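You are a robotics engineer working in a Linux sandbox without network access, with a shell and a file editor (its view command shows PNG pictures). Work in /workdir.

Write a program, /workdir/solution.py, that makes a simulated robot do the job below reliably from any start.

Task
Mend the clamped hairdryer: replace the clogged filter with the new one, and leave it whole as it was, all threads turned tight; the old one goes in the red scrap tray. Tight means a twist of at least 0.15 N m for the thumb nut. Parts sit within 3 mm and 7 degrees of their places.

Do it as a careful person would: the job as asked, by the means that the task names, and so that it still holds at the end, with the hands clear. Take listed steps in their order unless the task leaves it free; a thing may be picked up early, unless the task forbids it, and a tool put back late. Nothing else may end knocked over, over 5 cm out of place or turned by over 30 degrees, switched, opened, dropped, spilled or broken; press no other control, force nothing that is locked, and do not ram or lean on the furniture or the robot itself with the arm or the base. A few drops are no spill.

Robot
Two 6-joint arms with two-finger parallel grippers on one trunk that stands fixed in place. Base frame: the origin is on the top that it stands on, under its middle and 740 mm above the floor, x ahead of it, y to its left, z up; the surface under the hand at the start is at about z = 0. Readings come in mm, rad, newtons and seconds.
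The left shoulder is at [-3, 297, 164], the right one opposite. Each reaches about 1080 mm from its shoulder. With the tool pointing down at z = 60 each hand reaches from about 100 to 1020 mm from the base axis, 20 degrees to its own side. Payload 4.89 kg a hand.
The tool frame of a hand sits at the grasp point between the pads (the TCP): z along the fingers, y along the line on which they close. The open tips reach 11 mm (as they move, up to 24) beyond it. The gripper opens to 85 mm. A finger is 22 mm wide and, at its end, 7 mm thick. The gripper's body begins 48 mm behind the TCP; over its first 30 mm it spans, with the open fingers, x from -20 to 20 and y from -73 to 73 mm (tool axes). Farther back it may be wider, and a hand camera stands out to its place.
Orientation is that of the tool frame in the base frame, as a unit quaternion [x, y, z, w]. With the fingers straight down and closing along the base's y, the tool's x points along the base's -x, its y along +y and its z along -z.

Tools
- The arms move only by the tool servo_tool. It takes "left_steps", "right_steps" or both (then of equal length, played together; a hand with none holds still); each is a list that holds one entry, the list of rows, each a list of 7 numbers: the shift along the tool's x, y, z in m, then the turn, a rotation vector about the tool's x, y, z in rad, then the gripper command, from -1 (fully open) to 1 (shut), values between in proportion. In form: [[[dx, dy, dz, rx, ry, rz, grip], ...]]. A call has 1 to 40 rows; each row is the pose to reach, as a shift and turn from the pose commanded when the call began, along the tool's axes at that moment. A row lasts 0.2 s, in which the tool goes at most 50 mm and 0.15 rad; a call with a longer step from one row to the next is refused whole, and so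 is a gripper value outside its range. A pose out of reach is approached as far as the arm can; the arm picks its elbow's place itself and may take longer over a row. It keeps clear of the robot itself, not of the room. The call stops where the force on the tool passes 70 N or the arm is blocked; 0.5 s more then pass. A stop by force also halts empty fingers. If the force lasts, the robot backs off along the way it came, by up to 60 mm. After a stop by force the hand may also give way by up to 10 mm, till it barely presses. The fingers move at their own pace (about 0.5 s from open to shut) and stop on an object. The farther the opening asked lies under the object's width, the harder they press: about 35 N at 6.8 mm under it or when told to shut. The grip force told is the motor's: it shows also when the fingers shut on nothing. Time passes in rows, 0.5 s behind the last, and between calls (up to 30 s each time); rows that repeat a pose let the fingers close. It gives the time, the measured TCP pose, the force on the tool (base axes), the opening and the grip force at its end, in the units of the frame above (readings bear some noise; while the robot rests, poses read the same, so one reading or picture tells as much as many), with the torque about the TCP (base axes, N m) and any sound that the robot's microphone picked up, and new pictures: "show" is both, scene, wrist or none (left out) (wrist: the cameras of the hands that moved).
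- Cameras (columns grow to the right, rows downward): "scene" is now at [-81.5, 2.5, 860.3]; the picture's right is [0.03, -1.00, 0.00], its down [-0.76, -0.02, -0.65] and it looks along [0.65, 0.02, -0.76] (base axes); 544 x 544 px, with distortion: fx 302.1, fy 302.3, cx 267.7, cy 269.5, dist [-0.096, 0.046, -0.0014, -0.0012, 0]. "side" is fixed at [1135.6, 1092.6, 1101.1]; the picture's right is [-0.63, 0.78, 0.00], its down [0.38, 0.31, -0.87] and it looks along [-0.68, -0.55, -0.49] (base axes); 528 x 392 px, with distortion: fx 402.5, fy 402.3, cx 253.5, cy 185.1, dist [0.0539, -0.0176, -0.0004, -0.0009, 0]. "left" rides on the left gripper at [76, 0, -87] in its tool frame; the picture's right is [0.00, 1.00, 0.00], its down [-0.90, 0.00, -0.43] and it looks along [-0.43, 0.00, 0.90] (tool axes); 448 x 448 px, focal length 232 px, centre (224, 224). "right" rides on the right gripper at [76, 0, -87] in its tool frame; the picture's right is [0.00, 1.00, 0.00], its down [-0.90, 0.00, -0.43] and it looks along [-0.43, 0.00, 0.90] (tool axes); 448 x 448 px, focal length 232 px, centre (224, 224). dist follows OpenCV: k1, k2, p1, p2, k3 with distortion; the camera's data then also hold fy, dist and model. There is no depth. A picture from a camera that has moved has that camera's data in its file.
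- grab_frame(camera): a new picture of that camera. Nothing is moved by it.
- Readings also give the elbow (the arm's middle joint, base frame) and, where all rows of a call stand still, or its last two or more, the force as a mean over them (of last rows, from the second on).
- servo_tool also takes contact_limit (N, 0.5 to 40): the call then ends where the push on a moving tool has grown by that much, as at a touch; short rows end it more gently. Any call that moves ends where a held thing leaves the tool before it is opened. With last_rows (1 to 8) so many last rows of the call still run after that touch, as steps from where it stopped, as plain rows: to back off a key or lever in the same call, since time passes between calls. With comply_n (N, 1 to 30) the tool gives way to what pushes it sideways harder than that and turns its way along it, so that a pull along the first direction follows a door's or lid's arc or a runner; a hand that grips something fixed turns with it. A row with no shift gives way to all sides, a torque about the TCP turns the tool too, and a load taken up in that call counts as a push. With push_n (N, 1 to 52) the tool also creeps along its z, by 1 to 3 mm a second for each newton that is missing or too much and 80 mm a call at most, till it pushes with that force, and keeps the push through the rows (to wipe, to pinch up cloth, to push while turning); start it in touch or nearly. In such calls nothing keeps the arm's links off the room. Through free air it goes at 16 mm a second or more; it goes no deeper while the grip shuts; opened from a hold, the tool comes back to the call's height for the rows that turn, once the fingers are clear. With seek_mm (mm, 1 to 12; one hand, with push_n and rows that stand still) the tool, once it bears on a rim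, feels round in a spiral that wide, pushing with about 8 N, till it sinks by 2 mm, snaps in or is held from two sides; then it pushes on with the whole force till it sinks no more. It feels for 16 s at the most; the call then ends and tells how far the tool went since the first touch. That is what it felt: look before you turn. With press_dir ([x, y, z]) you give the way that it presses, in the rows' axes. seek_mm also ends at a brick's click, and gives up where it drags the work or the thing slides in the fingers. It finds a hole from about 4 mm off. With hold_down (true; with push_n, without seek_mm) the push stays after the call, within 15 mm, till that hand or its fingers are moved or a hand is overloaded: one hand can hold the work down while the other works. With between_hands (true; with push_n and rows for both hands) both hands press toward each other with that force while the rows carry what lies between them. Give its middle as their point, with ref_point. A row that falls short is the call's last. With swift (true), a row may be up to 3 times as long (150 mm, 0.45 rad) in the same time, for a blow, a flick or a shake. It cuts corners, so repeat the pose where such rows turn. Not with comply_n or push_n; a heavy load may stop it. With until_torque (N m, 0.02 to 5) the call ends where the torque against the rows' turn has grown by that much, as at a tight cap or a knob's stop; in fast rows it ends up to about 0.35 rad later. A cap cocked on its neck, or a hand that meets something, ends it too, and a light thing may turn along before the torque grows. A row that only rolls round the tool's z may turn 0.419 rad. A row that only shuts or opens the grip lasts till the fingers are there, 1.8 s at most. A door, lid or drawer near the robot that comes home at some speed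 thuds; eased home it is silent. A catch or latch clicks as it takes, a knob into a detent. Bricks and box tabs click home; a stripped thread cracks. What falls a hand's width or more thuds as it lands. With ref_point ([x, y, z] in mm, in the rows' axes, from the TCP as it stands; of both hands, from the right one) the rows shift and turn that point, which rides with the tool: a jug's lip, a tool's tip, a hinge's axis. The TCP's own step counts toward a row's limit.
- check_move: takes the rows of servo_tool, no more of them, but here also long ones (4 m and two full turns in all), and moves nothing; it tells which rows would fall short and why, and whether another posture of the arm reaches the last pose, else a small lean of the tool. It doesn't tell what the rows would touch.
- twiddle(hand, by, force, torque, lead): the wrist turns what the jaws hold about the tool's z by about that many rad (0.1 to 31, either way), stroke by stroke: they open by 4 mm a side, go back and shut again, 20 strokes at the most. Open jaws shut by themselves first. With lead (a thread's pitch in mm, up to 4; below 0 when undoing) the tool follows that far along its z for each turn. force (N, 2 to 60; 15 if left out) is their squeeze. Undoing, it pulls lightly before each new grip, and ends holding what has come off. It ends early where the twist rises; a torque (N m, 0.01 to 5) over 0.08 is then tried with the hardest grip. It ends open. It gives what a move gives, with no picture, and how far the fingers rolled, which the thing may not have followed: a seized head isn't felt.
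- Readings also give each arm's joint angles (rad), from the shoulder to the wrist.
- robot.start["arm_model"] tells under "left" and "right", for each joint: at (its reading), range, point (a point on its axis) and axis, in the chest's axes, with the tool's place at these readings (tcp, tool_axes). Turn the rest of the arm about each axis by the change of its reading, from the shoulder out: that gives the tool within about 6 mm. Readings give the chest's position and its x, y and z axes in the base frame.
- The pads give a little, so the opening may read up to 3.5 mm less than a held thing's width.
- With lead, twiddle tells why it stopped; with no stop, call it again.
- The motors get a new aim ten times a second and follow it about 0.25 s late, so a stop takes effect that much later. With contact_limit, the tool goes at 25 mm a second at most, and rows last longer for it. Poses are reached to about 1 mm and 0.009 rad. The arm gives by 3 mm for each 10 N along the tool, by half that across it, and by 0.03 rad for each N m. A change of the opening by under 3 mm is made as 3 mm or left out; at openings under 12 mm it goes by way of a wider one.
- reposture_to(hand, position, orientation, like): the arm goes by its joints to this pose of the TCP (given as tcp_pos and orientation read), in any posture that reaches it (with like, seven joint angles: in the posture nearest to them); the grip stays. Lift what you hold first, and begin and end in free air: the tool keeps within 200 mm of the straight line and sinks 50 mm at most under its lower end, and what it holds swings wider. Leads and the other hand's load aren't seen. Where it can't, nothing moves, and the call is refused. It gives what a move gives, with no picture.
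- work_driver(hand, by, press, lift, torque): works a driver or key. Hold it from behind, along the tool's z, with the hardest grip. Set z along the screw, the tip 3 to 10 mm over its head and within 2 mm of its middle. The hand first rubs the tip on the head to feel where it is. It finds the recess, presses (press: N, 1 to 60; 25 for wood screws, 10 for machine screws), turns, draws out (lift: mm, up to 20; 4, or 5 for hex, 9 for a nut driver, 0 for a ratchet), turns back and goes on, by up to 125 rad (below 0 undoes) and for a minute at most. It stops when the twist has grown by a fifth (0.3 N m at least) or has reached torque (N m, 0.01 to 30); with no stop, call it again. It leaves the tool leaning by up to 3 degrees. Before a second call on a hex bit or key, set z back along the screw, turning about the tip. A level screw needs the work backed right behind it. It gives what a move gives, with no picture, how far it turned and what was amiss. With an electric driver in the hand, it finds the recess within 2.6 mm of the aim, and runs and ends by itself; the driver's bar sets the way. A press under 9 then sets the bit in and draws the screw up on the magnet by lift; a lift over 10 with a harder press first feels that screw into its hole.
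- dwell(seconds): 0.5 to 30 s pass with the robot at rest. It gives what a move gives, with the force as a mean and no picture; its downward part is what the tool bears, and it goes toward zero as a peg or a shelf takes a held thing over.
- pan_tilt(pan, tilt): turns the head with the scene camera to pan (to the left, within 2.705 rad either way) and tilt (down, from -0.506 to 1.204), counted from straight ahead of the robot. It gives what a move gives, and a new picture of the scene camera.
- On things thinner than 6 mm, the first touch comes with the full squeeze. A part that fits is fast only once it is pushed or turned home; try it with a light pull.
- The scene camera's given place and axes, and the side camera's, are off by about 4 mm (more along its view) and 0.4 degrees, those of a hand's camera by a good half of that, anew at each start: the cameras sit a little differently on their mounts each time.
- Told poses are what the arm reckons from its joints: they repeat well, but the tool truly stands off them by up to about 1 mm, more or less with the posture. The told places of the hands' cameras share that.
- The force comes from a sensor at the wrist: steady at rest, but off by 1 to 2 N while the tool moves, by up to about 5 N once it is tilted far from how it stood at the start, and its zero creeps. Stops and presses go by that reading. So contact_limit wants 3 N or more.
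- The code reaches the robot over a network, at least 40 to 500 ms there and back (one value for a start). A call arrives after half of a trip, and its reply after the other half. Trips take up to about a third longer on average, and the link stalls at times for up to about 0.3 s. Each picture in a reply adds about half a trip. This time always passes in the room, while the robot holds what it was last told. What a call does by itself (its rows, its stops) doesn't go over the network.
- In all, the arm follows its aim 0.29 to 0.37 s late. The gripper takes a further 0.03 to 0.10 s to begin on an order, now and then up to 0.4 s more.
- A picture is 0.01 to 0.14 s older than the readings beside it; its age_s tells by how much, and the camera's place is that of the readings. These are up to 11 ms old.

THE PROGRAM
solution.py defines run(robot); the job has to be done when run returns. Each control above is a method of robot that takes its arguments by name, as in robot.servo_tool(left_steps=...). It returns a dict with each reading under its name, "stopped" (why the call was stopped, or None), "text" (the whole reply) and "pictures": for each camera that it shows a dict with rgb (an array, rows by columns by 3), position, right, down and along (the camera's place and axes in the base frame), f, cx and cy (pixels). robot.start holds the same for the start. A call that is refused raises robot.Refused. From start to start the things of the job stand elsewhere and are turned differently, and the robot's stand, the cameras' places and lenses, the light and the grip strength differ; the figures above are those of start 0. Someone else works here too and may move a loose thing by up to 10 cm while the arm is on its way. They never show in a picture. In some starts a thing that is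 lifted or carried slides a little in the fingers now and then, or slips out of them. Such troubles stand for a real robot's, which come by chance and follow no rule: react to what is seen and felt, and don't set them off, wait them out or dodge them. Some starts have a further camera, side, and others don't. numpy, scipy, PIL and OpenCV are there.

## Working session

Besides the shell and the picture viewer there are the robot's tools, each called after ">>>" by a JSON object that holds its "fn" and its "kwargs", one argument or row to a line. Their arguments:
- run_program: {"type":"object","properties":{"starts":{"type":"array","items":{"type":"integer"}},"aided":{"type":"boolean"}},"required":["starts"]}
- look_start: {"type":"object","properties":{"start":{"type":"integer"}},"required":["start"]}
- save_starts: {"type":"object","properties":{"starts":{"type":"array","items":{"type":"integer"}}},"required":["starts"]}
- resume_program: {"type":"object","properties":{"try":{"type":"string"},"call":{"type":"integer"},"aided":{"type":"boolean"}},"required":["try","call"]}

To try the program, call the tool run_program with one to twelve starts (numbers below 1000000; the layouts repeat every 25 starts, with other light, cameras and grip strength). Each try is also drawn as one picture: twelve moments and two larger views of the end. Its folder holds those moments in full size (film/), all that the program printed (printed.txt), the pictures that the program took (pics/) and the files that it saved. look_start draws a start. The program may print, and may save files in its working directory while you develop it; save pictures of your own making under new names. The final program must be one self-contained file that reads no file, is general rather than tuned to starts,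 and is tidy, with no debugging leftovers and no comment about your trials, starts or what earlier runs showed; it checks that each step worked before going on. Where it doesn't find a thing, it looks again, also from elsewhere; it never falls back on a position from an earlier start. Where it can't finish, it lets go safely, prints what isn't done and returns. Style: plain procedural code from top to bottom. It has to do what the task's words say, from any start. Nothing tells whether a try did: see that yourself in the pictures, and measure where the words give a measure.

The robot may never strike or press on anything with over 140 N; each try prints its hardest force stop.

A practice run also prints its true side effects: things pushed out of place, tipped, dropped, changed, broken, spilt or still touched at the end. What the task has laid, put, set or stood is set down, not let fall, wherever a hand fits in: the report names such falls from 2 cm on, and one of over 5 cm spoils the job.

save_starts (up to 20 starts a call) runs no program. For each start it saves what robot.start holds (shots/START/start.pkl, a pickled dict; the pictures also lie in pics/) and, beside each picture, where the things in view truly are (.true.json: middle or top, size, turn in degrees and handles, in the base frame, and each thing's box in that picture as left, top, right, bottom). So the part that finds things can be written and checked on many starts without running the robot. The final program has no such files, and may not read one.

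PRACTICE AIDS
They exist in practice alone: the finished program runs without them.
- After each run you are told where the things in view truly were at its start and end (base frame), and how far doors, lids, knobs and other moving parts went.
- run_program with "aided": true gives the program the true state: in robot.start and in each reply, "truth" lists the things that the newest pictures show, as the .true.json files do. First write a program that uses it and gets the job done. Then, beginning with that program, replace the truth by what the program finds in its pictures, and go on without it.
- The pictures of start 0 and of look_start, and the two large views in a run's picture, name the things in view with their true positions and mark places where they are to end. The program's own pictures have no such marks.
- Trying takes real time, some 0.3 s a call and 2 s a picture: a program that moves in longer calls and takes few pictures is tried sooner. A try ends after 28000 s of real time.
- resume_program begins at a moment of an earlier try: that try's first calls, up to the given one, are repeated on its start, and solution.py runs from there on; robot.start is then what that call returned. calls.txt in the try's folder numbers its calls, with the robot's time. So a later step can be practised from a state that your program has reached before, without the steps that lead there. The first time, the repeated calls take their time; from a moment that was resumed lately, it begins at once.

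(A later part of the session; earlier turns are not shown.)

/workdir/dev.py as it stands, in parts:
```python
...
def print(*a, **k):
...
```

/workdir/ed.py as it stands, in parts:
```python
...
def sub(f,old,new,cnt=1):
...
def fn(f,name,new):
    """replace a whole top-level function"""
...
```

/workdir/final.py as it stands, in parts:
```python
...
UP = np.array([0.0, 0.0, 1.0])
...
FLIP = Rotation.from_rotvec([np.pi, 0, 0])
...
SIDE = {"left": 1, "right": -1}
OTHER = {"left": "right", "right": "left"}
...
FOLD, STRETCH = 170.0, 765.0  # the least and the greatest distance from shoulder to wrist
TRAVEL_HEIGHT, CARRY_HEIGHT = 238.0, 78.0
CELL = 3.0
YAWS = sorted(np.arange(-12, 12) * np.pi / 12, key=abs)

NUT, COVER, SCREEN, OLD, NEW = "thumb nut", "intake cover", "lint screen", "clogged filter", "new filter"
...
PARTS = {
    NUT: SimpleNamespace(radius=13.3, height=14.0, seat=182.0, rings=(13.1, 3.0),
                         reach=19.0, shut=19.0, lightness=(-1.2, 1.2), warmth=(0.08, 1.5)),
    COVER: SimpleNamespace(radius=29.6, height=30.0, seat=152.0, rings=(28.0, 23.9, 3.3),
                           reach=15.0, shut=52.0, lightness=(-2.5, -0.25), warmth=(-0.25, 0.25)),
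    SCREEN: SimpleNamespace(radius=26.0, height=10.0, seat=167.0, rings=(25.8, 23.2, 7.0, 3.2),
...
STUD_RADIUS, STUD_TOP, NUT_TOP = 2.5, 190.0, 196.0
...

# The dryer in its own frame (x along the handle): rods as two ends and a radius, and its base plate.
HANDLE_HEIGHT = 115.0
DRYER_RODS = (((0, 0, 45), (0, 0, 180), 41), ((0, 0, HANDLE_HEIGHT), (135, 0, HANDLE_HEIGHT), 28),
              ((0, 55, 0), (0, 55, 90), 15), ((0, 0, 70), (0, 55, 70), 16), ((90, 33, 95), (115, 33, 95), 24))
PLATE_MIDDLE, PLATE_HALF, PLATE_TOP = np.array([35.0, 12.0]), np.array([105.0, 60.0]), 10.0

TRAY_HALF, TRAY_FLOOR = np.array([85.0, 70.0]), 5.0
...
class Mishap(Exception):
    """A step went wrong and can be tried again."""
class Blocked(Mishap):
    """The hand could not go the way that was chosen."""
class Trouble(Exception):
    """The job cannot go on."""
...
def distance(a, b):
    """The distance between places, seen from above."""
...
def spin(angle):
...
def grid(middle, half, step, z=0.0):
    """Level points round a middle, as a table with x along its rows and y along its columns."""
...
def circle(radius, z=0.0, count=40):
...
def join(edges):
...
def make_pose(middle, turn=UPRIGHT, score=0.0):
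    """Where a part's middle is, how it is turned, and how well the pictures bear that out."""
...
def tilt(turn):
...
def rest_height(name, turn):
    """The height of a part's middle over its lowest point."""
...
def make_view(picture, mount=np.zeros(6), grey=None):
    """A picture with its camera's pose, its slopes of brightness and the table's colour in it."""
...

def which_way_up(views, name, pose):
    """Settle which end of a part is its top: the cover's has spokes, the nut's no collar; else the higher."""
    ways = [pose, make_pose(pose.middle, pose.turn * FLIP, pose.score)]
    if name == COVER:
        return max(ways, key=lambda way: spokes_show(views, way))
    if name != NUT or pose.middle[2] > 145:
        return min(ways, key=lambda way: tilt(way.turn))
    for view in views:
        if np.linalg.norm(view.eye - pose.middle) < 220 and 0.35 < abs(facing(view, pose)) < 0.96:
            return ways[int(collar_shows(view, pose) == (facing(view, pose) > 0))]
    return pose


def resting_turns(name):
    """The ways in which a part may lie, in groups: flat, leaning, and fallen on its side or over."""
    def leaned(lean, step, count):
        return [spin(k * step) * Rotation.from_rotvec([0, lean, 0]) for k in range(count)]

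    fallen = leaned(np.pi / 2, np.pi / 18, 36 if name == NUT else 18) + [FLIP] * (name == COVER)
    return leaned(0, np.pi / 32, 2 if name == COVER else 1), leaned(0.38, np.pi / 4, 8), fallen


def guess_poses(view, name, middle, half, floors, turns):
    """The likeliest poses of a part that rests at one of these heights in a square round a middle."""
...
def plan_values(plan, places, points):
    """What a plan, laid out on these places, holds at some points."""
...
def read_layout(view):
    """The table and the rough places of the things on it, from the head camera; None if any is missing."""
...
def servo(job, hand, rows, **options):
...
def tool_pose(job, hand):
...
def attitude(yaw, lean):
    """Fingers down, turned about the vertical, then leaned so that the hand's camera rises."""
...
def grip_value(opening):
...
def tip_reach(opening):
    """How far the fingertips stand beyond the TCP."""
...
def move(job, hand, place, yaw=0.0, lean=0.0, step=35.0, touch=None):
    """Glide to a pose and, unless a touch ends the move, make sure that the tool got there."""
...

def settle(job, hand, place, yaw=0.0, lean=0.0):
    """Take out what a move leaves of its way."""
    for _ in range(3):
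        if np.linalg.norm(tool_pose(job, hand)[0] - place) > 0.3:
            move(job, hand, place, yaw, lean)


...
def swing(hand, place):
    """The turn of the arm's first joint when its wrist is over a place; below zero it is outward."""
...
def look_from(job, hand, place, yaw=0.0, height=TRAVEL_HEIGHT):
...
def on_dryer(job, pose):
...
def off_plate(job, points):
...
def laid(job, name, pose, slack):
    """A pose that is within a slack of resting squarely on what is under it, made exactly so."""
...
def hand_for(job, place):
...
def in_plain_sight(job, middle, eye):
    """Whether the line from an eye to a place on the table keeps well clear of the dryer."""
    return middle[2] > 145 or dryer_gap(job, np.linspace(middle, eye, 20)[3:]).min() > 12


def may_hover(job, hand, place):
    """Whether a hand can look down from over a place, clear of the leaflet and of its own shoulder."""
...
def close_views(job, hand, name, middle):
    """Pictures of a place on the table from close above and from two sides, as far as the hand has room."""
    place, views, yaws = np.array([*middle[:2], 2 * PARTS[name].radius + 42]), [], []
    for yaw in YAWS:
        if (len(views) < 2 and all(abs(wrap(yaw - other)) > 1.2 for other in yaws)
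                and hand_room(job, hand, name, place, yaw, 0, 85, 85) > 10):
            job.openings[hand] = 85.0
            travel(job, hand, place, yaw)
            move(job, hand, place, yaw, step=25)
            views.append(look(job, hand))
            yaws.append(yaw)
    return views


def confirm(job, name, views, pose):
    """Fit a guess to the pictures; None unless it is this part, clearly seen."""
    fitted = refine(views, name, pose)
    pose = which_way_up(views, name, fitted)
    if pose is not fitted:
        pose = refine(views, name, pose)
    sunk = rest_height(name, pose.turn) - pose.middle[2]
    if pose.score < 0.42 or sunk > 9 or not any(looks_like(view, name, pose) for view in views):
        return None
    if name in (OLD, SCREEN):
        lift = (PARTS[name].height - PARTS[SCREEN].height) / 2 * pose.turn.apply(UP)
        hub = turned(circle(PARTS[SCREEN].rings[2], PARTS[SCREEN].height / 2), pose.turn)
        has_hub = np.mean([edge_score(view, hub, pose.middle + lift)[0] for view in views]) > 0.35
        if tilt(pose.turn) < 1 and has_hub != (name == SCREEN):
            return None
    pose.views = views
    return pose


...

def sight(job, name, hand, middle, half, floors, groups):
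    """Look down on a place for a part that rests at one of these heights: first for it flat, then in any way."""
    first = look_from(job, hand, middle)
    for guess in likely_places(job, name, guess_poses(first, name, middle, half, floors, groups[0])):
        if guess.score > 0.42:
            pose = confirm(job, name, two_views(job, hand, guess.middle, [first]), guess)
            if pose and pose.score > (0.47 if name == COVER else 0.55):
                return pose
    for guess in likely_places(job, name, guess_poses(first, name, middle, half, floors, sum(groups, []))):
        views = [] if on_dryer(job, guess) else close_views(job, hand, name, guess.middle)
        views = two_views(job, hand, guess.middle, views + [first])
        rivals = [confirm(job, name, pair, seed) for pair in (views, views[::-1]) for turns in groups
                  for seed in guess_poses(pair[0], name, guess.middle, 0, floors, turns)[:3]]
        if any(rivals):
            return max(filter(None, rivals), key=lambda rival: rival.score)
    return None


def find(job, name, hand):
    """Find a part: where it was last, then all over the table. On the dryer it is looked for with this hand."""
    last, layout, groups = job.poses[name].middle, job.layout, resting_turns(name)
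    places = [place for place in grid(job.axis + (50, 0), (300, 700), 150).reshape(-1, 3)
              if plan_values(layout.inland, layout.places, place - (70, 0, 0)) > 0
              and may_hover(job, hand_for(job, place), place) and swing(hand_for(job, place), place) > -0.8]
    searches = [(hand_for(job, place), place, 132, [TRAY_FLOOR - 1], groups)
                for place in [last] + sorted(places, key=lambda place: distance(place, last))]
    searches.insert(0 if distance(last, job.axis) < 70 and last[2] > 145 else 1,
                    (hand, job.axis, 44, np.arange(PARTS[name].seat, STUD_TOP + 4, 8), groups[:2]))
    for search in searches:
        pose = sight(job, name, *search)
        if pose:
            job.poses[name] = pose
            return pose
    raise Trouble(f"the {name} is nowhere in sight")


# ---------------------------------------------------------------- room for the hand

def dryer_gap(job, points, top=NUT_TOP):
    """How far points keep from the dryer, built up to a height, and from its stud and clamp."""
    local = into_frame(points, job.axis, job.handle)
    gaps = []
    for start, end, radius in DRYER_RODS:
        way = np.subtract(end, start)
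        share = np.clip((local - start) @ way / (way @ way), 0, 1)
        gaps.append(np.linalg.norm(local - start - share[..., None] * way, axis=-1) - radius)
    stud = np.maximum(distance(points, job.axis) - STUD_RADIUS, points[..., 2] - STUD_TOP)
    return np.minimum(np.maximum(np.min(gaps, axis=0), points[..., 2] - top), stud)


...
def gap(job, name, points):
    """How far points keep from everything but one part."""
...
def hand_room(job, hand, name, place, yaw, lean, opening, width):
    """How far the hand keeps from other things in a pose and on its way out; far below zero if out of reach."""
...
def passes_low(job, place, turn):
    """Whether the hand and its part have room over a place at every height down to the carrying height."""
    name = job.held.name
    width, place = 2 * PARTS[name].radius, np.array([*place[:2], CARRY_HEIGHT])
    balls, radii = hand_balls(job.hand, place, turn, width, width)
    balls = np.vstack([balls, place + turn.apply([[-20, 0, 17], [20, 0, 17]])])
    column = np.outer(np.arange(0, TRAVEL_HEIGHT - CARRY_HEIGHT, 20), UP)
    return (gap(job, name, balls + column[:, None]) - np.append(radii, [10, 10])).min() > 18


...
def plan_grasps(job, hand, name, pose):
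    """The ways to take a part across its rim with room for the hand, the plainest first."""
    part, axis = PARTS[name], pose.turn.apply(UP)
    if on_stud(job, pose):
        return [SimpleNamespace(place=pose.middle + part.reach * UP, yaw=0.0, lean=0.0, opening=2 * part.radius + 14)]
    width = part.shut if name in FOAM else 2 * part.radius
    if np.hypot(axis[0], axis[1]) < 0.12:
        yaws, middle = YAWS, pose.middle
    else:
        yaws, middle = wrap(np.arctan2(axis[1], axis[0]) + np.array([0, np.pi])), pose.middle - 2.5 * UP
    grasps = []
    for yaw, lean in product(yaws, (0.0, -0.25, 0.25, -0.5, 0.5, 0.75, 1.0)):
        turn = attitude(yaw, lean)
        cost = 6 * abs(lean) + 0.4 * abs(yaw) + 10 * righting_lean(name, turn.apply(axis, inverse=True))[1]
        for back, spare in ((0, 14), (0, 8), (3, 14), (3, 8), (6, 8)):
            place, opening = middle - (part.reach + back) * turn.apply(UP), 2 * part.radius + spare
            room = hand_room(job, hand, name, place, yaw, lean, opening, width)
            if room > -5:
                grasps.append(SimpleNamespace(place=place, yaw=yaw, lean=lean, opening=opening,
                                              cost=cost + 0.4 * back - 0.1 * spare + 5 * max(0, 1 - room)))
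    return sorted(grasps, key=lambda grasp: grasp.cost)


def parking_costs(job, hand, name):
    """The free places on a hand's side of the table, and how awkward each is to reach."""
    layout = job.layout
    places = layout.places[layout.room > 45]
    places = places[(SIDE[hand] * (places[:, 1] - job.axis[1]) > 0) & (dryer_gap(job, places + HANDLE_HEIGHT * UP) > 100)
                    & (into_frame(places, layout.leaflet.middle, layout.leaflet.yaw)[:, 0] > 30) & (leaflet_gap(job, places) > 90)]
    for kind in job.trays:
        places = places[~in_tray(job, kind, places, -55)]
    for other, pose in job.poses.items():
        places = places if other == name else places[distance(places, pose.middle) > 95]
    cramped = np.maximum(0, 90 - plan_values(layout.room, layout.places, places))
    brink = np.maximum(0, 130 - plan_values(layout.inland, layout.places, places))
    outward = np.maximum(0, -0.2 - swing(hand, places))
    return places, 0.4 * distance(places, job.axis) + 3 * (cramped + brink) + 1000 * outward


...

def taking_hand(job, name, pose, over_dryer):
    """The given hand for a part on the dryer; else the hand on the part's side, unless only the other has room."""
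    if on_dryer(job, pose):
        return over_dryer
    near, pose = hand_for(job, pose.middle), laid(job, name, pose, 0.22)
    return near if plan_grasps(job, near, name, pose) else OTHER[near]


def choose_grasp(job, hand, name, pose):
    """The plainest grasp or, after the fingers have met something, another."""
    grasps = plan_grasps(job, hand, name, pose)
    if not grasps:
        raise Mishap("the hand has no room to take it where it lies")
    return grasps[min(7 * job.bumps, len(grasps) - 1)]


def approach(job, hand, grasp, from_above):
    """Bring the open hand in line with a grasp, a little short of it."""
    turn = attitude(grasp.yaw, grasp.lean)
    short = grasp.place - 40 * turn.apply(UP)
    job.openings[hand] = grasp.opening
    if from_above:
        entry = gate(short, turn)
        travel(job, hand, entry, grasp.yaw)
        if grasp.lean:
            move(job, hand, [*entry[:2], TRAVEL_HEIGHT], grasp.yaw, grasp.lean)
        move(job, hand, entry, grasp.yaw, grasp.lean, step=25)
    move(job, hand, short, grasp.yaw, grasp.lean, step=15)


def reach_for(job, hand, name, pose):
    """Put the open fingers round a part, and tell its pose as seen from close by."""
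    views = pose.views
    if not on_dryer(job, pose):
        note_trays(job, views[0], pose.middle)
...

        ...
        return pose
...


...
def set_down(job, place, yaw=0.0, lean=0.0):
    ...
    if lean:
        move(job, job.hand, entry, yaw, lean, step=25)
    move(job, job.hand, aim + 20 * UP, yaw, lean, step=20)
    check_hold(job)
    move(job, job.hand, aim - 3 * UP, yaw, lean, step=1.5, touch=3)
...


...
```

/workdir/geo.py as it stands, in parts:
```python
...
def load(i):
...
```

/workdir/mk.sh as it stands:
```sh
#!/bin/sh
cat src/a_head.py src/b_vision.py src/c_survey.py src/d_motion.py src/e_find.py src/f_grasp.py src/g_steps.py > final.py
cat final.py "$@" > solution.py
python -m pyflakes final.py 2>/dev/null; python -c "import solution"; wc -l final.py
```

```bash
cd /workdir && cat > e8.py <<'E'
from ed import *
sub('a_head','''# The dryer in its own frame (x along the handle): rods as two ends and a radius, and its base plate.
HANDLE_HEIGHT = 115.0
DRYER_RODS = (((0, 0, 45), (0, 0, 180), 41), ((0, 0, HANDLE_HEIGHT), (135, 0, HANDLE_HEIGHT), 28),
              ((0, 55, 0), (0, 55, 90), 15), ((0, 0, 70), (0, 55, 70), 16), ((90, 33, 95), (115, 33, 95), 24))
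''','''# The dryer in its own frame (x along the handle): rods, each from one ball (x, y, z, radius) to another.
HANDLE_HEIGHT = 115.0
DRYER_RODS = np.array([
    ((0, 0, 15, 23), (0, 0, 66, 34)), ((0, 0, 66, 34), (0, 0, 120, 41)), ((0, 0, 120, 41), (0, 0, 190, 34)),  # barrel
    ((0, 0, HANDLE_HEIGHT, 19), (130, 0, HANDLE_HEIGHT, 28)), ((92, 29, 110, 23), (106, 29, 110, 23)),  # handle, plug
    ((0, 55, 0, 11), (0, 55, 80, 11)), ((0, 25, 66, 16), (0, 56, 66, 16))])  # clamp
''')
F=[f for f in ('a_head','b_vision','c_survey','d_motion','e_find','f_grasp','g_steps')]
def S(old,new):
    hit=[f for f in F if old in open(f'src/{f}.py').read()]; assert len(hit)==1,(hit,old[:70]); sub(hit[0],old,new)
def FN(name,new):
    hit=[f for f in F if '\ndef '+name+'(' in open(f'src/{f}.py').read()]; assert len(hit)==1,name; fn(hit[0],name,new)
S('''    for start, end, radius in DRYER_RODS:
        way = np.subtract(end, start)
        share = np.clip((local - start) @ way / (way @ way), 0, 1)
        gaps.append(np.linalg.norm(local - start - share[..., None] * way, axis=-1) - radius)
''','''    for start, end in DRYER_RODS:
        way = (end - start)[:3]
        share = np.clip((local - start[:3]) @ way / (way @ way), 0, 1)
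        nearest = start + share[..., None] * (end - start)
        gaps.append(np.linalg.norm(local - nearest[..., :3], axis=-1) - nearest[..., 3])
''')
S('np.append(radii, [10, 10])).min() > 18','np.append(radii, [10, 10])).min() > 22')
S('[3:]).min() > 12','[3:]).min() > 15')
S('HANDLE_HEIGHT * UP) > 100','HANDLE_HEIGHT * UP) > 104')

# guarded descents
S('''def settle(job, hand, place, yaw=0.0, lean=0.0):''','''def creep(job, hand, place, yaw=0.0, lean=0.0):
    """Move slowly along a way that should be free, and stop at any touch."""
    if move(job, hand, place, yaw, lean, step=15, touch=8):
        raise Blocked(f"the {hand} hand met something on its way")


def settle(job, hand, place, yaw=0.0, lean=0.0):''')
S('''            move(job, hand, place, yaw, step=25)
            views.append''','''            creep(job, hand, place, yaw)
            views.append''')
S('''        move(job, hand, entry, grasp.yaw, grasp.lean, step=25)
    move(job, hand, short, grasp.yaw, grasp.lean, step=15)
''','''        creep(job, hand, entry, grasp.yaw, grasp.lean)
    creep(job, hand, short, grasp.yaw, grasp.lean)
''')
S('''        move(job, job.hand, entry, yaw, lean, step=25)
    move(job, job.hand, aim + 20 * UP, yaw, lean, step=20)
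''','''        creep(job, job.hand, entry, yaw, lean)
    creep(job, job.hand, aim + 20 * UP, yaw, lean)
''')

# poses
FN('resting_turns','''
def resting_turns(name):
    """The ways in which a part may lie, in groups: flat, leaning, leaning steeply, and fallen on its side or over."""
    def leaned(lean, step, count):
        return [spin(k * step) * Rotation.from_rotvec([0, lean, 0]) for k in range(count)]

    fallen = leaned(np.pi / 2, np.pi / 18, 36 if name == NUT else 18) + [FLIP] * (name == COVER)
    flat = leaned(0, np.pi / 32, 2 if name == COVER else 1)
    return flat, leaned(0.38, np.pi / 4, 8), leaned(0.75, np.pi / 6, 12) + leaned(1.15, np.pi / 9, 18), fallen
''')
S('''def which_way_up(views, name, pose):
    """Settle which end of a part is its top: the cover's has spokes, the nut's no collar; else the higher."""
    ways = [pose, make_pose(pose.middle, pose.turn * FLIP, pose.score)]
    if name == COVER:
''','''def which_way_up(views, name, pose, last):
    """Settle which end of a part is its top: the cover's has spokes, the nut's no collar; else the higher.

    A part that lies on its side where it was last known to lie has not turned round.
    """
    ways = [pose, make_pose(pose.middle, pose.turn * FLIP, pose.score)]
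    alike = pose.turn.apply(UP) @ last.turn.apply(UP)
    if abs(np.cos(tilt(pose.turn))) < 0.3 and abs(alike) > 0.9 and distance(pose.middle, last.middle) < 30:
        return ways[int(alike < 0)]
    if name == COVER:
''')
S('which_way_up(views, name, fitted)','which_way_up(views, name, fitted, job.poses[name])')
S('''def sight(job, name, hand, middle, half, floors, groups):
    """Look down on a place for a part that rests at one of these heights: first for it flat, then in any way."""
    first = look_from(job, hand, middle)
''','''def convincing(name, pose):
    """Whether the pictures leave no doubt of a pose; the black cover shows least when it stands upright."""
    return pose.score > (0.47 if name == COVER and tilt(pose.turn) < 0.25 else 0.53)


def sight(job, name, hand, middle, half, floors):
    """Look down on a place for a part that rests at one of these heights: first for it flat, then in any way."""
    first, groups = look_from(job, hand, middle), resting_turns(name)
''')
S('''            if pose and pose.score > (0.47 if name == COVER else 0.55):
''','''            if pose and convincing(name, pose) and laid(job, name, pose, 0.22) is not pose:
''')
FN('find','''
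def find(job, name, hand):
    """Find a part: where it was last, then all over the table. On the dryer it is looked for with this hand."""
    last, layout = job.poses[name].middle, job.layout
    places = [place for place in grid(job.axis + (50, 0), (300, 700), 150).reshape(-1, 3)
              if plan_values(layout.inland, layout.places, place - (70, 0, 0)) > 0
              and may_hover(job, hand_for(job, place), place) and swing(hand_for(job, place), place) > -0.8]
    searches = [(hand_for(job, place), place, 132, [TRAY_FLOOR - 1])
                for place in [last] + sorted(places, key=lambda place: distance(place, last))]
    searches.insert(0 if distance(last, job.axis) < 70 and last[2] > 145 else 1,
                    (hand, job.axis, 44, np.arange(PARTS[name].seat - 8, STUD_TOP + 4, 8)))
    sightings = []
    for search in searches:
        try:
            sightings += filter(None, [sight(job, name, *search)])
        except Blocked as mishap:
            print(f"While looking for the {name}: {mishap}.")
        if sightings and convincing(name, sightings[-1]):
            break
    if not sightings:
        raise Trouble(f"the {name} is nowhere in sight")
    job.poses[name] = max(sightings, key=lambda pose: (convincing(name, pose), pose.score))
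    return job.poses[name]
''')

# grasps
S('''        for back, spare in ((0, 14), (0, 8), (3, 14), (3, 8), (6, 8)):
            place, opening = middle - (part.reach + back) * turn.apply(UP), 2 * part.radius + spare
            room = hand_room(job, hand, name, place, yaw, lean, opening, width)
            if room > -5:
                grasps.append(SimpleNamespace(place=place, yaw=yaw, lean=lean, opening=opening,
                                              cost=cost + 0.4 * back - 0.1 * spare + 5 * max(0, 1 - room)))
''','''        for higher, spare in ((0, 14), (0, 8), (3, 14), (3, 8), (6, 14), (6, 8)):
            place, opening = middle + higher * UP - part.reach * turn.apply(UP), 2 * part.radius + spare
            room = hand_room(job, hand, name, place, yaw, lean, opening, width)
            if room > -1 and higher < rest_height(name, pose.turn) + 11 * abs(np.sin(lean)):
                grasps.append(SimpleNamespace(place=place, yaw=yaw, lean=lean, opening=opening,
                                              cost=cost + 0.4 * higher - 0.1 * spare + 5 * max(0, 1 - room)))
''')
S('''def parking_costs(job, hand, name):''','''def plan_drags(job, name, pose):
    """The ways to lay shut fingertips on a part and draw it toward the wrist, the one into the most open place first."""
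    top = pose.middle + (rest_height(name, pose.turn) + 4) * UP
    rim = pose.middle + circle(PARTS[name].radius, count=12)[0]
    drags = []
    for hand, yaw, lean in product(SIDE, YAWS, (0.5, -0.5, 0.75, -0.75, 1.0)):
        place = top - attitude(yaw, lean).apply([-11 * np.sign(lean), 0, tip_reach(0)])
        pull = spin(yaw).apply([DRAG * np.sign(lean), 0, 0])
        room = min(hand_room(job, hand, name, place + share * pull, yaw, lean, 0, 0) for share in (0, 0.5, 1))
        if room > 1 and plan_values(job.layout.inland, job.layout.places, top + pull) > 60:
            free = np.mean([gap(job, name, rim + share * pull).min() for share in (0.2, 0.4, 0.7, 1)])
            merit = free + 0.1 * dryer_gap(job, top + pull + 90 * UP) + 0.5 * min(room, 8) - abs(yaw) - abs(lean)
            drags.append(SimpleNamespace(hand=hand, place=place, yaw=yaw, lean=lean, opening=0.0, pull=pull, merit=merit))
    return sorted(drags, key=lambda drag: -drag.merit)


def parking_costs(job, hand, name):''')
S('TRAVEL_HEIGHT, CARRY_HEIGHT = 238.0, 78.0\n','TRAVEL_HEIGHT, CARRY_HEIGHT = 238.0, 78.0\nDRAG = 70.0  # how far a part is drawn out of a cramped place\n')
FN('taking_hand','')
S('''        raise Mishap("the hand has no room to take it where it lies")''','''        raise Blocked("the hand has no room to take it where it lies")''')
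S('''def reach_for(job, hand, name, pose):''','''def drag_out(job, name, pose):
    """Draw a part out of a cramped place with the shut fingertips pressed lightly on its top."""
    drags = plan_drags(job, name, pose)
    if not drags:
        raise Blocked("the hands have no room where it lies")
    drag = drags[min(3 * job.bumps, len(drags) - 1)]
    approach(job, drag.hand, drag, True)
    move(job, drag.hand, drag.place, drag.yaw, drag.lean, step=4, touch=5)
    turn = tool_pose(job, drag.hand)[1].inv()
    rows = [[*turn.apply(max(share, 0) * drag.pull / 1000), 0, 0, 0, grip_value(0)] for share in np.linspace(-0.3, 1, 40)]
    servo(job, drag.hand, rows, push_n=5, press_dir=turn.apply(-UP).tolist())
    job.poses[name], job.bumps = make_pose(pose.middle + drag.pull, pose.turn), 0


def taking_hand(job, name, pose, over_dryer):
    """The given hand for a part on the dryer; else the hand on the part's side, unless only the other has room."""
    if on_dryer(job, pose):
        return over_dryer
    near, pose = hand_for(job, pose.middle), laid(job, name, pose, 0.22)
    for hand in (near, OTHER[near]):
        if job.bumps not in (2, 3) and plan_grasps(job, hand, name, pose):
            return hand
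    drag_out(job, name, pose)
    raise Mishap("the hands had no room to take it and have drawn it out")


def reach_for(job, hand, name, pose):''')
E
cp -r src src_e7 && python e8.py && cat >> ed.py <<'E'
F=('a_head','b_vision','c_survey','d_motion','e_find','f_grasp','g_steps')
def S(old,new):
    hit=[f for f in F if old in open(f'src/{f}.py').read()]; assert len(hit)==1,(hit,old[:70]); sub(hit[0],old,new)
def FN(name,new):
    hit=[f for f in F if '\ndef '+name+'(' in open(f'src/{f}.py').read()]; assert len(hit)==1,name; fn(hit[0],name,new)
E
./mk.sh
```

```text
1466 final.py
```

```bash
cd /workdir && python - <<'E'
from ed import *
FN('drag_out','''
def drag_out(job, name, pose, drag):
    """Draw a part out of a cramped place with the shut fingertips pressed lightly on its top."""
    approach(job, drag.hand, drag, True)
    move(job, drag.hand, drag.place, drag.yaw, drag.lean, step=4, touch=5)
    back = tool_pose(job, drag.hand)[1].inv()
    shares = np.linspace(-0.3, 1, 40).clip(0)
    rows = [[*back.apply(share * drag.pull / 1000), 0, 0, 0, grip_value(0)] for share in shares]
    servo(job, drag.hand, rows, push_n=5, press_dir=back.apply(-UP).tolist())
    job.poses[name], job.bumps = make_pose(pose.middle + drag.pull, pose.turn), 0
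''')
FN('taking_hand','''
def taking_hand(job, name, pose, over_dryer):
    """The given hand for a part on the dryer; else the nearer one that has room. A cramped part is drawn out first."""
    if on_dryer(job, pose):
        return over_dryer
    near, pose = hand_for(job, pose.middle), laid(job, name, pose, 0.22)
    hand = next((hand for hand in (near, OTHER[near]) if plan_grasps(job, hand, name, pose)), None)
    drags = plan_drags(job, name, pose) if not hand or job.bumps > 1 else []
    if drags:
        drag_out(job, name, pose, drags[min(2 * job.bumps, len(drags) - 1)])
        raise Mishap("it lay in a cramped place and has been drawn out")
    return hand or near
''')
E
./mk.sh; ls shots | tr '\n' ' '; cat > t15.py <<'E'
from dv import *
import re
def mkjob(n,run):
    st=pickle.load(open(f'shots/{n}/start.pkl','rb')); lay=read_layout(make_view(st['pictures']['scene']))
    txt=open(f'runs/{run}/dev.txt').read().split('\n')
    l=[x for x in txt if ' cal ' in x][-1]; a=re.findall(r'\[([^\]]*)\]',l); ax=np.array(a[2].split(),float); h=np.radians(float(re.search(r'handle (-?\d+)',l).group(1)))
    trays={}
    for k in ('scrap','spares'):
        m=[re.search(r'array\(\[([^\]]*)\]\), (-?\d+)',x) for x in txt if 'tray '+k in x]; m=[x for x in m if x][0]
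        trays[k]=SimpleNamespace(middle=np.array([*map(float,m.group(1).split(',')),0]),yaw=np.radians(float(m.group(2))))
    return SimpleNamespace(layout=lay,axis=ax,handle=h,trays=trays,poses={},bumps=0)
if __name__=='__main__':
  rng=np.random.default_rng(0)
  for n in (10,2,3,8):
    job=mkjob(n,f'020_start{n}'); res=[]
    for name in (NUT,SCREEN,COVER):
      for side in (0,1):
        r=[]; t0=time.time()
        while len(r)<14:
            turn=spin(rng.uniform(0,6.3))*Rotation.from_rotvec([0,side*np.pi/2,0])
            loc=np.array([rng.uniform(-80,150),rng.uniform(-70,90),0]); c=spin(job.handle).apply(loc)+[*job.axis,0]
            c[2]=(PLATE_TOP if off_plate(job,c)<0 else 0)+rest_height(name,turn)
            if dryer_gap(job,c+turn.apply(circle(PARTS[name].radius)[0])).min()<-3 or dryer_gap(job,c)<0: continue
            pose=job.poses[name]=make_pose(c,turn)
            g=any(plan_grasps(job,h,name,pose) for h in SIDE)
            d=None if g else plan_drags(job,name,pose)
            r.append('g' if g else 'd' if d else 'X')
            if r[-1]=='X': print('   X',loc[:2].round())
        del job.poses[name]; print(n,name,side,''.join(r),'%.1f'%((time.time()-t0)/14),flush=True)
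E
timeout 560 python t15.py
```

```text
1464 final.py
0 1 10 11 12 13 14 15 16 17 18 19 2 20 21 22 23 24 3 5 6 7 8 9    X [88. 17.]
   X [ 41. -20.]
10 thumb nut 0 gdXgdgggggdXgg 1.1
   X [-28.  30.]
   X [140.  10.]
10 thumb nut 1 XdddgggdXgddgd 0.3
10 lint screen 0 gggggggggdgggg 0.8
   X [-17.  42.]
   X [ -7. -41.]
   X [-35.  14.]
10 lint screen 1 gggXggXgggdgXg 0.2
10 intake cover 0 gdgggggggggggg 0.8
   X [100.   8.]
10 intake cover 1 Xgggddggddgggg 0.2
2 thumb nut 0 gggggggggggggg 0.7
   X [55.  6.]
   X [24. -7.]
2 thumb nut 1 gXggXggggggggg 0.1
   X [ 65. -13.]
   X [ 95. -52.]
2 lint screen 0 gggdgXdXggddgg 1.1
   X [52. 20.]
   X [108. -35.]
   X [53. 14.]
   X [61. 28.]
2 lint screen 1 XggdgXddXgXggg 0.3
   X [98. 10.]
2 intake cover 0 ggXgdggggggggg 0.8
   X [ 29. -35.]
   X [-29. -25.]
   X [73. 36.]
   X [126.   4.]
   X [86. 38.]
   X [78. 24.]
   X [92. 37.]
2 intake cover 1 XXXdggXdgXXdgX 0.4
   X [24. 70.]
3 thumb nut 0 gggggggXgggggd 0.9
   X [87.  6.]
   X [125.  12.]
   X [-28.   3.]
   X [20. 87.]
   X [57. 67.]
   X [111.  14.]
3 thumb nut 1 gggXgXXdXggXXd 0.4
   X [50. 87.]
3 lint screen 0 dgggdXgggggggg 0.9
   X [-32.  28.]
   X [71. 45.]
   X [51. 34.]
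   X [28. 89.]
   X [52. -2.]
3 lint screen 1 ggXgggXgdgXXgX 0.3
   X [13. 61.]
   X [93.  9.]
3 intake cover 0 ggXgggXggggggg 0.9
   X [118.  15.]
   X [84. 43.]
   X [114.  22.]
   X [39. 72.]
   X [114.  11.]
   X [54. 53.]
   X [47. 77.]
   X [82. 17.]
3 intake cover 1 XXXXXggXXgggdX 0.4
8 thumb nut 0 gggggggdgggggg 0.9
   X [ 4. 76.]
   X [-13. -27.]
8 thumb nut 1 XggdddgXddggdg 0.4
8 lint screen 0 dggggggggddggd 1.1
   X [97. -6.]
   X [108. -15.]
8 lint screen 1 gggggggggXXggg 0.1
8 intake cover 0 gggggggggggggg 0.8
   X [80.  0.]
   X [54. -2.]
   X [42. -3.]
8 intake cover 1 dggdggXggXXggd 0.3
```

```bash
cd /workdir && wc -l src/*.py && cat mk.sh && cat stage2.py && cat stage.py && cat dev.py
```

```text
  149 src/a_head.py
  240 src/b_vision.py
  100 src/c_survey.py
  165 src/d_motion.py
  245 src/e_find.py
  158 src/f_grasp.py
  407 src/g_steps.py
 1464 total
#!/bin/sh
cat src/a_head.py src/b_vision.py src/c_survey.py src/d_motion.py src/e_find.py src/f_grasp.py src/g_steps.py > final.py
cat final.py "$@" > solution.py
python -m pyflakes final.py 2>/dev/null; python -c "import solution"; wc -l final.py


# ======== staged drops (aided tries only): let a part go high up near the dryer to exercise the recovery
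_S2 = SimpleNamespace(done=set(), rng=None)
_move2 = move
def move(job, hand, place, yaw=0.0, lean=0.0, **k):
    if job.held and job.robot.start.get('truth') and hand == job.hand:
        if _S2.rng is None: _S2.rng = np.random.default_rng(int(abs(job.robot.start['pictures']['scene']['f']) * 1000) + _SEED)
        here = tool_pose(job, hand)[0]; place = np.array(place, float)
        if here[2] > 190 and place[2] > 190 and distance(here, place) > 40:
            key = (job.held.name, distance(here, job.axis) < distance(place, job.axis))
            if key not in _S2.done:
                _S2.done.add(key)
                if _S2.rng.random() < 0.4:
                    way = np.linspace(here, place, 100); want = _S2.rng.uniform(3, 75)
                    at = way[abs(distance(way, job.axis) - want).argmin()]
                    _move2(job, hand, at, yaw, lean, **k)
                    name = job.held.name
                    set_fingers(job, hand, 2 * PARTS[name].radius + 6); command(job, 'dwell', seconds=0.6)
                    set_fingers(job, hand, PARTS[name].shut)
                    _log('STAGE drop', name, 'off' if key[1] else 'on', 'at', into_frame(at, job.axis, job.handle))
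                    check_hold(job)
    return _move2(job, hand, place, yaw, lean, **k)
_SEED = 0


# ======== staged mishaps (aided tries only): lay parts askew to exercise the recovery
_STAGE = SimpleNamespace(done=set(), force=None)
_PLANS = [{NUT: 1.0, COVER: 1.5}, {SCREEN: 1.5, NEW: 1.0, COVER: 1.0}, {NUT: 1.5, OLD: 1.5, NEW: 1.5}, {SCREEN: 1.0, COVER: 1.5, NUT: 1.0}]
_plan_grasps, _pick = plan_grasps, pick
def plan_grasps(job, hand, name, pose):
    g = _plan_grasps(job, hand, name, pose)
    return [x for x in g if x.lean == _STAGE.force] or g if _STAGE.force is not None else g
def pick(job, hand, name, pose):
    plan = _PLANS[int(abs(job.robot.start['left_tcp_pos'][0]) * 10) % len(_PLANS)] if job.robot.start.get('truth') else {}
    if name not in plan or name in _STAGE.done or (on_dryer(job, pose) and name != OLD):
        return _pick(job, hand, name, pose)
    _STAGE.force = -0.5
    try: _pick(job, hand, name, pose)
    finally: _STAGE.force = None
    _STAGE.done.add(name); lean = plan[name]; w = 2 * PARTS[name].radius
    places, costs = parking_costs(job, hand, name)
    for place, yaw in product(places[costs.argsort()][::40], YAWS):
        aim = standing_aim(job, place, yaw, lean)
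        if lean > 1.2: aim[2] = max(aim[2], 62)
        if hand_room(job, hand, name, aim, yaw, lean, w + 12, w) > -3: break
    else:
        _log('STAGE no place'); return
    _log('STAGE', name, lean, aim, yaw, 'tilt', np.degrees(tilt(attitude(yaw, lean) * job.held.turn)))
    g = gate(aim, attitude(yaw, lean)); carry(job, g, yaw, lean); move(job, hand, g, yaw, lean); move(job, hand, aim + 8 * UP, yaw, lean, step=10)
    move(job, hand, aim, yaw, lean, step=3, touch=4); release(job)
    raise Mishap('staged')


# ======== development hooks
import pickle as _pk, time as _tm, traceback as _tb
np.set_printoptions(precision=1, suppress=True, linewidth=200)
_D = SimpleNamespace(pics=[], f=None, truth=None, job=None)
def _log(*a):
    if _D.f is None: _D.f = open('dev.txt', 'w')
    print('%6.1f' % (_D.job.state['time'] if _D.job else 0), *a, file=_D.f, flush=True)
def _tru(name):
    for t in _D.truth or []:
        if t['name'] == name: return t
def _err(name, pose):
    t = _tru(name)
    s = '%s tilt %.1f sc %.2f' % (pose.middle, np.degrees(tilt(pose.turn)), pose.score)
    return s + (' ERR %s ttilt %s' % (pose.middle - t['centre'], t['tilt']) if t and 'centre' in t else '')
def look(job, hand):
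    r = job.robot.grab_frame(camera=hand); _D.truth = r.get('truth'); _D.job = job
    p = r['pictures'][hand]
    _D.pics.append(dict(cam=hand, pic=p, mount=job.mounts[hand], grey=job.greys.get(hand), truth=_D.truth, t=job.state['time'],
                        tcp=job.state[hand + '_tcp_pos'], ori=job.state[hand + '_orientation'], w=job.state[hand + '_width'], held=job.held and job.held.name))
    return make_view(p, job.mounts[hand], job.greys.get(hand))
def _wrap(name, after):
    f = globals()[name]
    def g(*a, **k):
        r = f(*a, **k); after(r, *a, **k); return r
    globals()[name] = g
def _cmd(r, job, control, **k):
    _D.job = job; job.calls = getattr(job, 'calls', 0) + 1
    if r or control == 'twiddle' or 'seek_mm' in k or 'until_torque' in k:
        h = k.get('hand') or ('left' if 'left_steps' in k else 'right'); s = job.state
        _log('   ', control, h, np.array(s[h + '_tcp_pos']), 'F', s[h + '_wrist_force'], 'T', s[h + '_torque'], 'w', s[h + '_width'], s[h + '_grip_force'], 'seek' * ('seek_mm' in k), (r or '')[:90])
_wrap('command', _cmd)
_wrap('find', lambda r, job, name, hand: _log('find', name, 'pic', len(_D.pics) - 1, _err(name, r)))
_wrap('confirm', lambda r, job, name, views, pose: r is None and _log('  reject', name, 'pic', len(_D.pics) - 1, _err(name, pose)))
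_wrap('held_pose', lambda r, job, view=None: view is not None and _log('  held', job.held.name, 'pic', len(_D.pics) - 1, 'slide', r.middle - held_pose(job).middle, 'w', job.state[job.hand + '_width'], job.state[job.hand + '_grip_force'], _err(job.held.name, r)))
_wrap('centre_edges', lambda r, view, edges, guess, half: half == 3.2 and _log('  stud', r[0], 'off', r[0] - guess, '%.2f' % r[1]))
_wrap('calibrate', lambda r, job, hand: _log('cal', hand, job.mounts[hand][:3], np.degrees(job.mounts[hand][3:]), job.axis, 'handle %.0f' % np.degrees(job.handle), (_tru('clamped hairdryer') or {}).get('yaw'), (_tru(NUT) or {}).get('centre')))
_wrap('read_tray', lambda r, view, kind, guess, half: _log('  tray', kind, r and (r.middle[:2], round(np.degrees(r.yaw))), [(t.get('centre'), t['yaw']) for t in _D.truth or [] if kind in t['name']]))
_wrap('plan_grasps', lambda r, job, hand, name, pose: _log('  grasps', hand, len(r), r and 'yaw %.2f lean %.2f open %.0f z %.1f cost %.1f' % (r[0].yaw, r[0].lean, r[0].opening, r[0].place[2], getattr(r[0], 'cost', 0))))
_wrap('recentre', lambda r, view, name, pose, half: _log('  recheck', half, name, 'pic', len(_D.pics) - 1, r.middle - pose.middle, _err(name, r)))
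_wrap('set_down', lambda r, job, place, yaw=0, lean=0: _log('  set down', job.hand, place, 'yaw %.2f lean %.2f' % (yaw, lean), 'swing %.2f' % swing(job.hand, place)))
_move = move
def move(job, hand, place, yaw=0.0, lean=0.0, **k):
    try: return _move(job, hand, place, yaw, lean, **k)
    except Blocked:
        _log('  BLOCKED', np.array(place), '%.2f %.2f' % (yaw, lean), 'at', tool_pose(job, hand)[0], '%.2f %.2f' % tool_angles(job, hand), job.state[hand + '_joint angles'], job.state['text'][:200].replace('\n', ' ')); raise
_print = print
def print(*a, **k):
    if 'file' not in k and _D.job: _log('PRINT', *a)
    _print(*a, **k)
_run = run
def run(robot):
    t0 = _tm.time()
    try: _run(robot)
    except Exception: _print(_tb.format_exc()[-900:])
    _print('pics', len(_D.pics), 'real %.0f cpu %.0f' % (_tm.time() - t0, _tm.process_time()), 'sim %.0f' % _D.job.state['time'])
    _pk.dump(_D.pics, open('pics.pkl', 'wb'))
```

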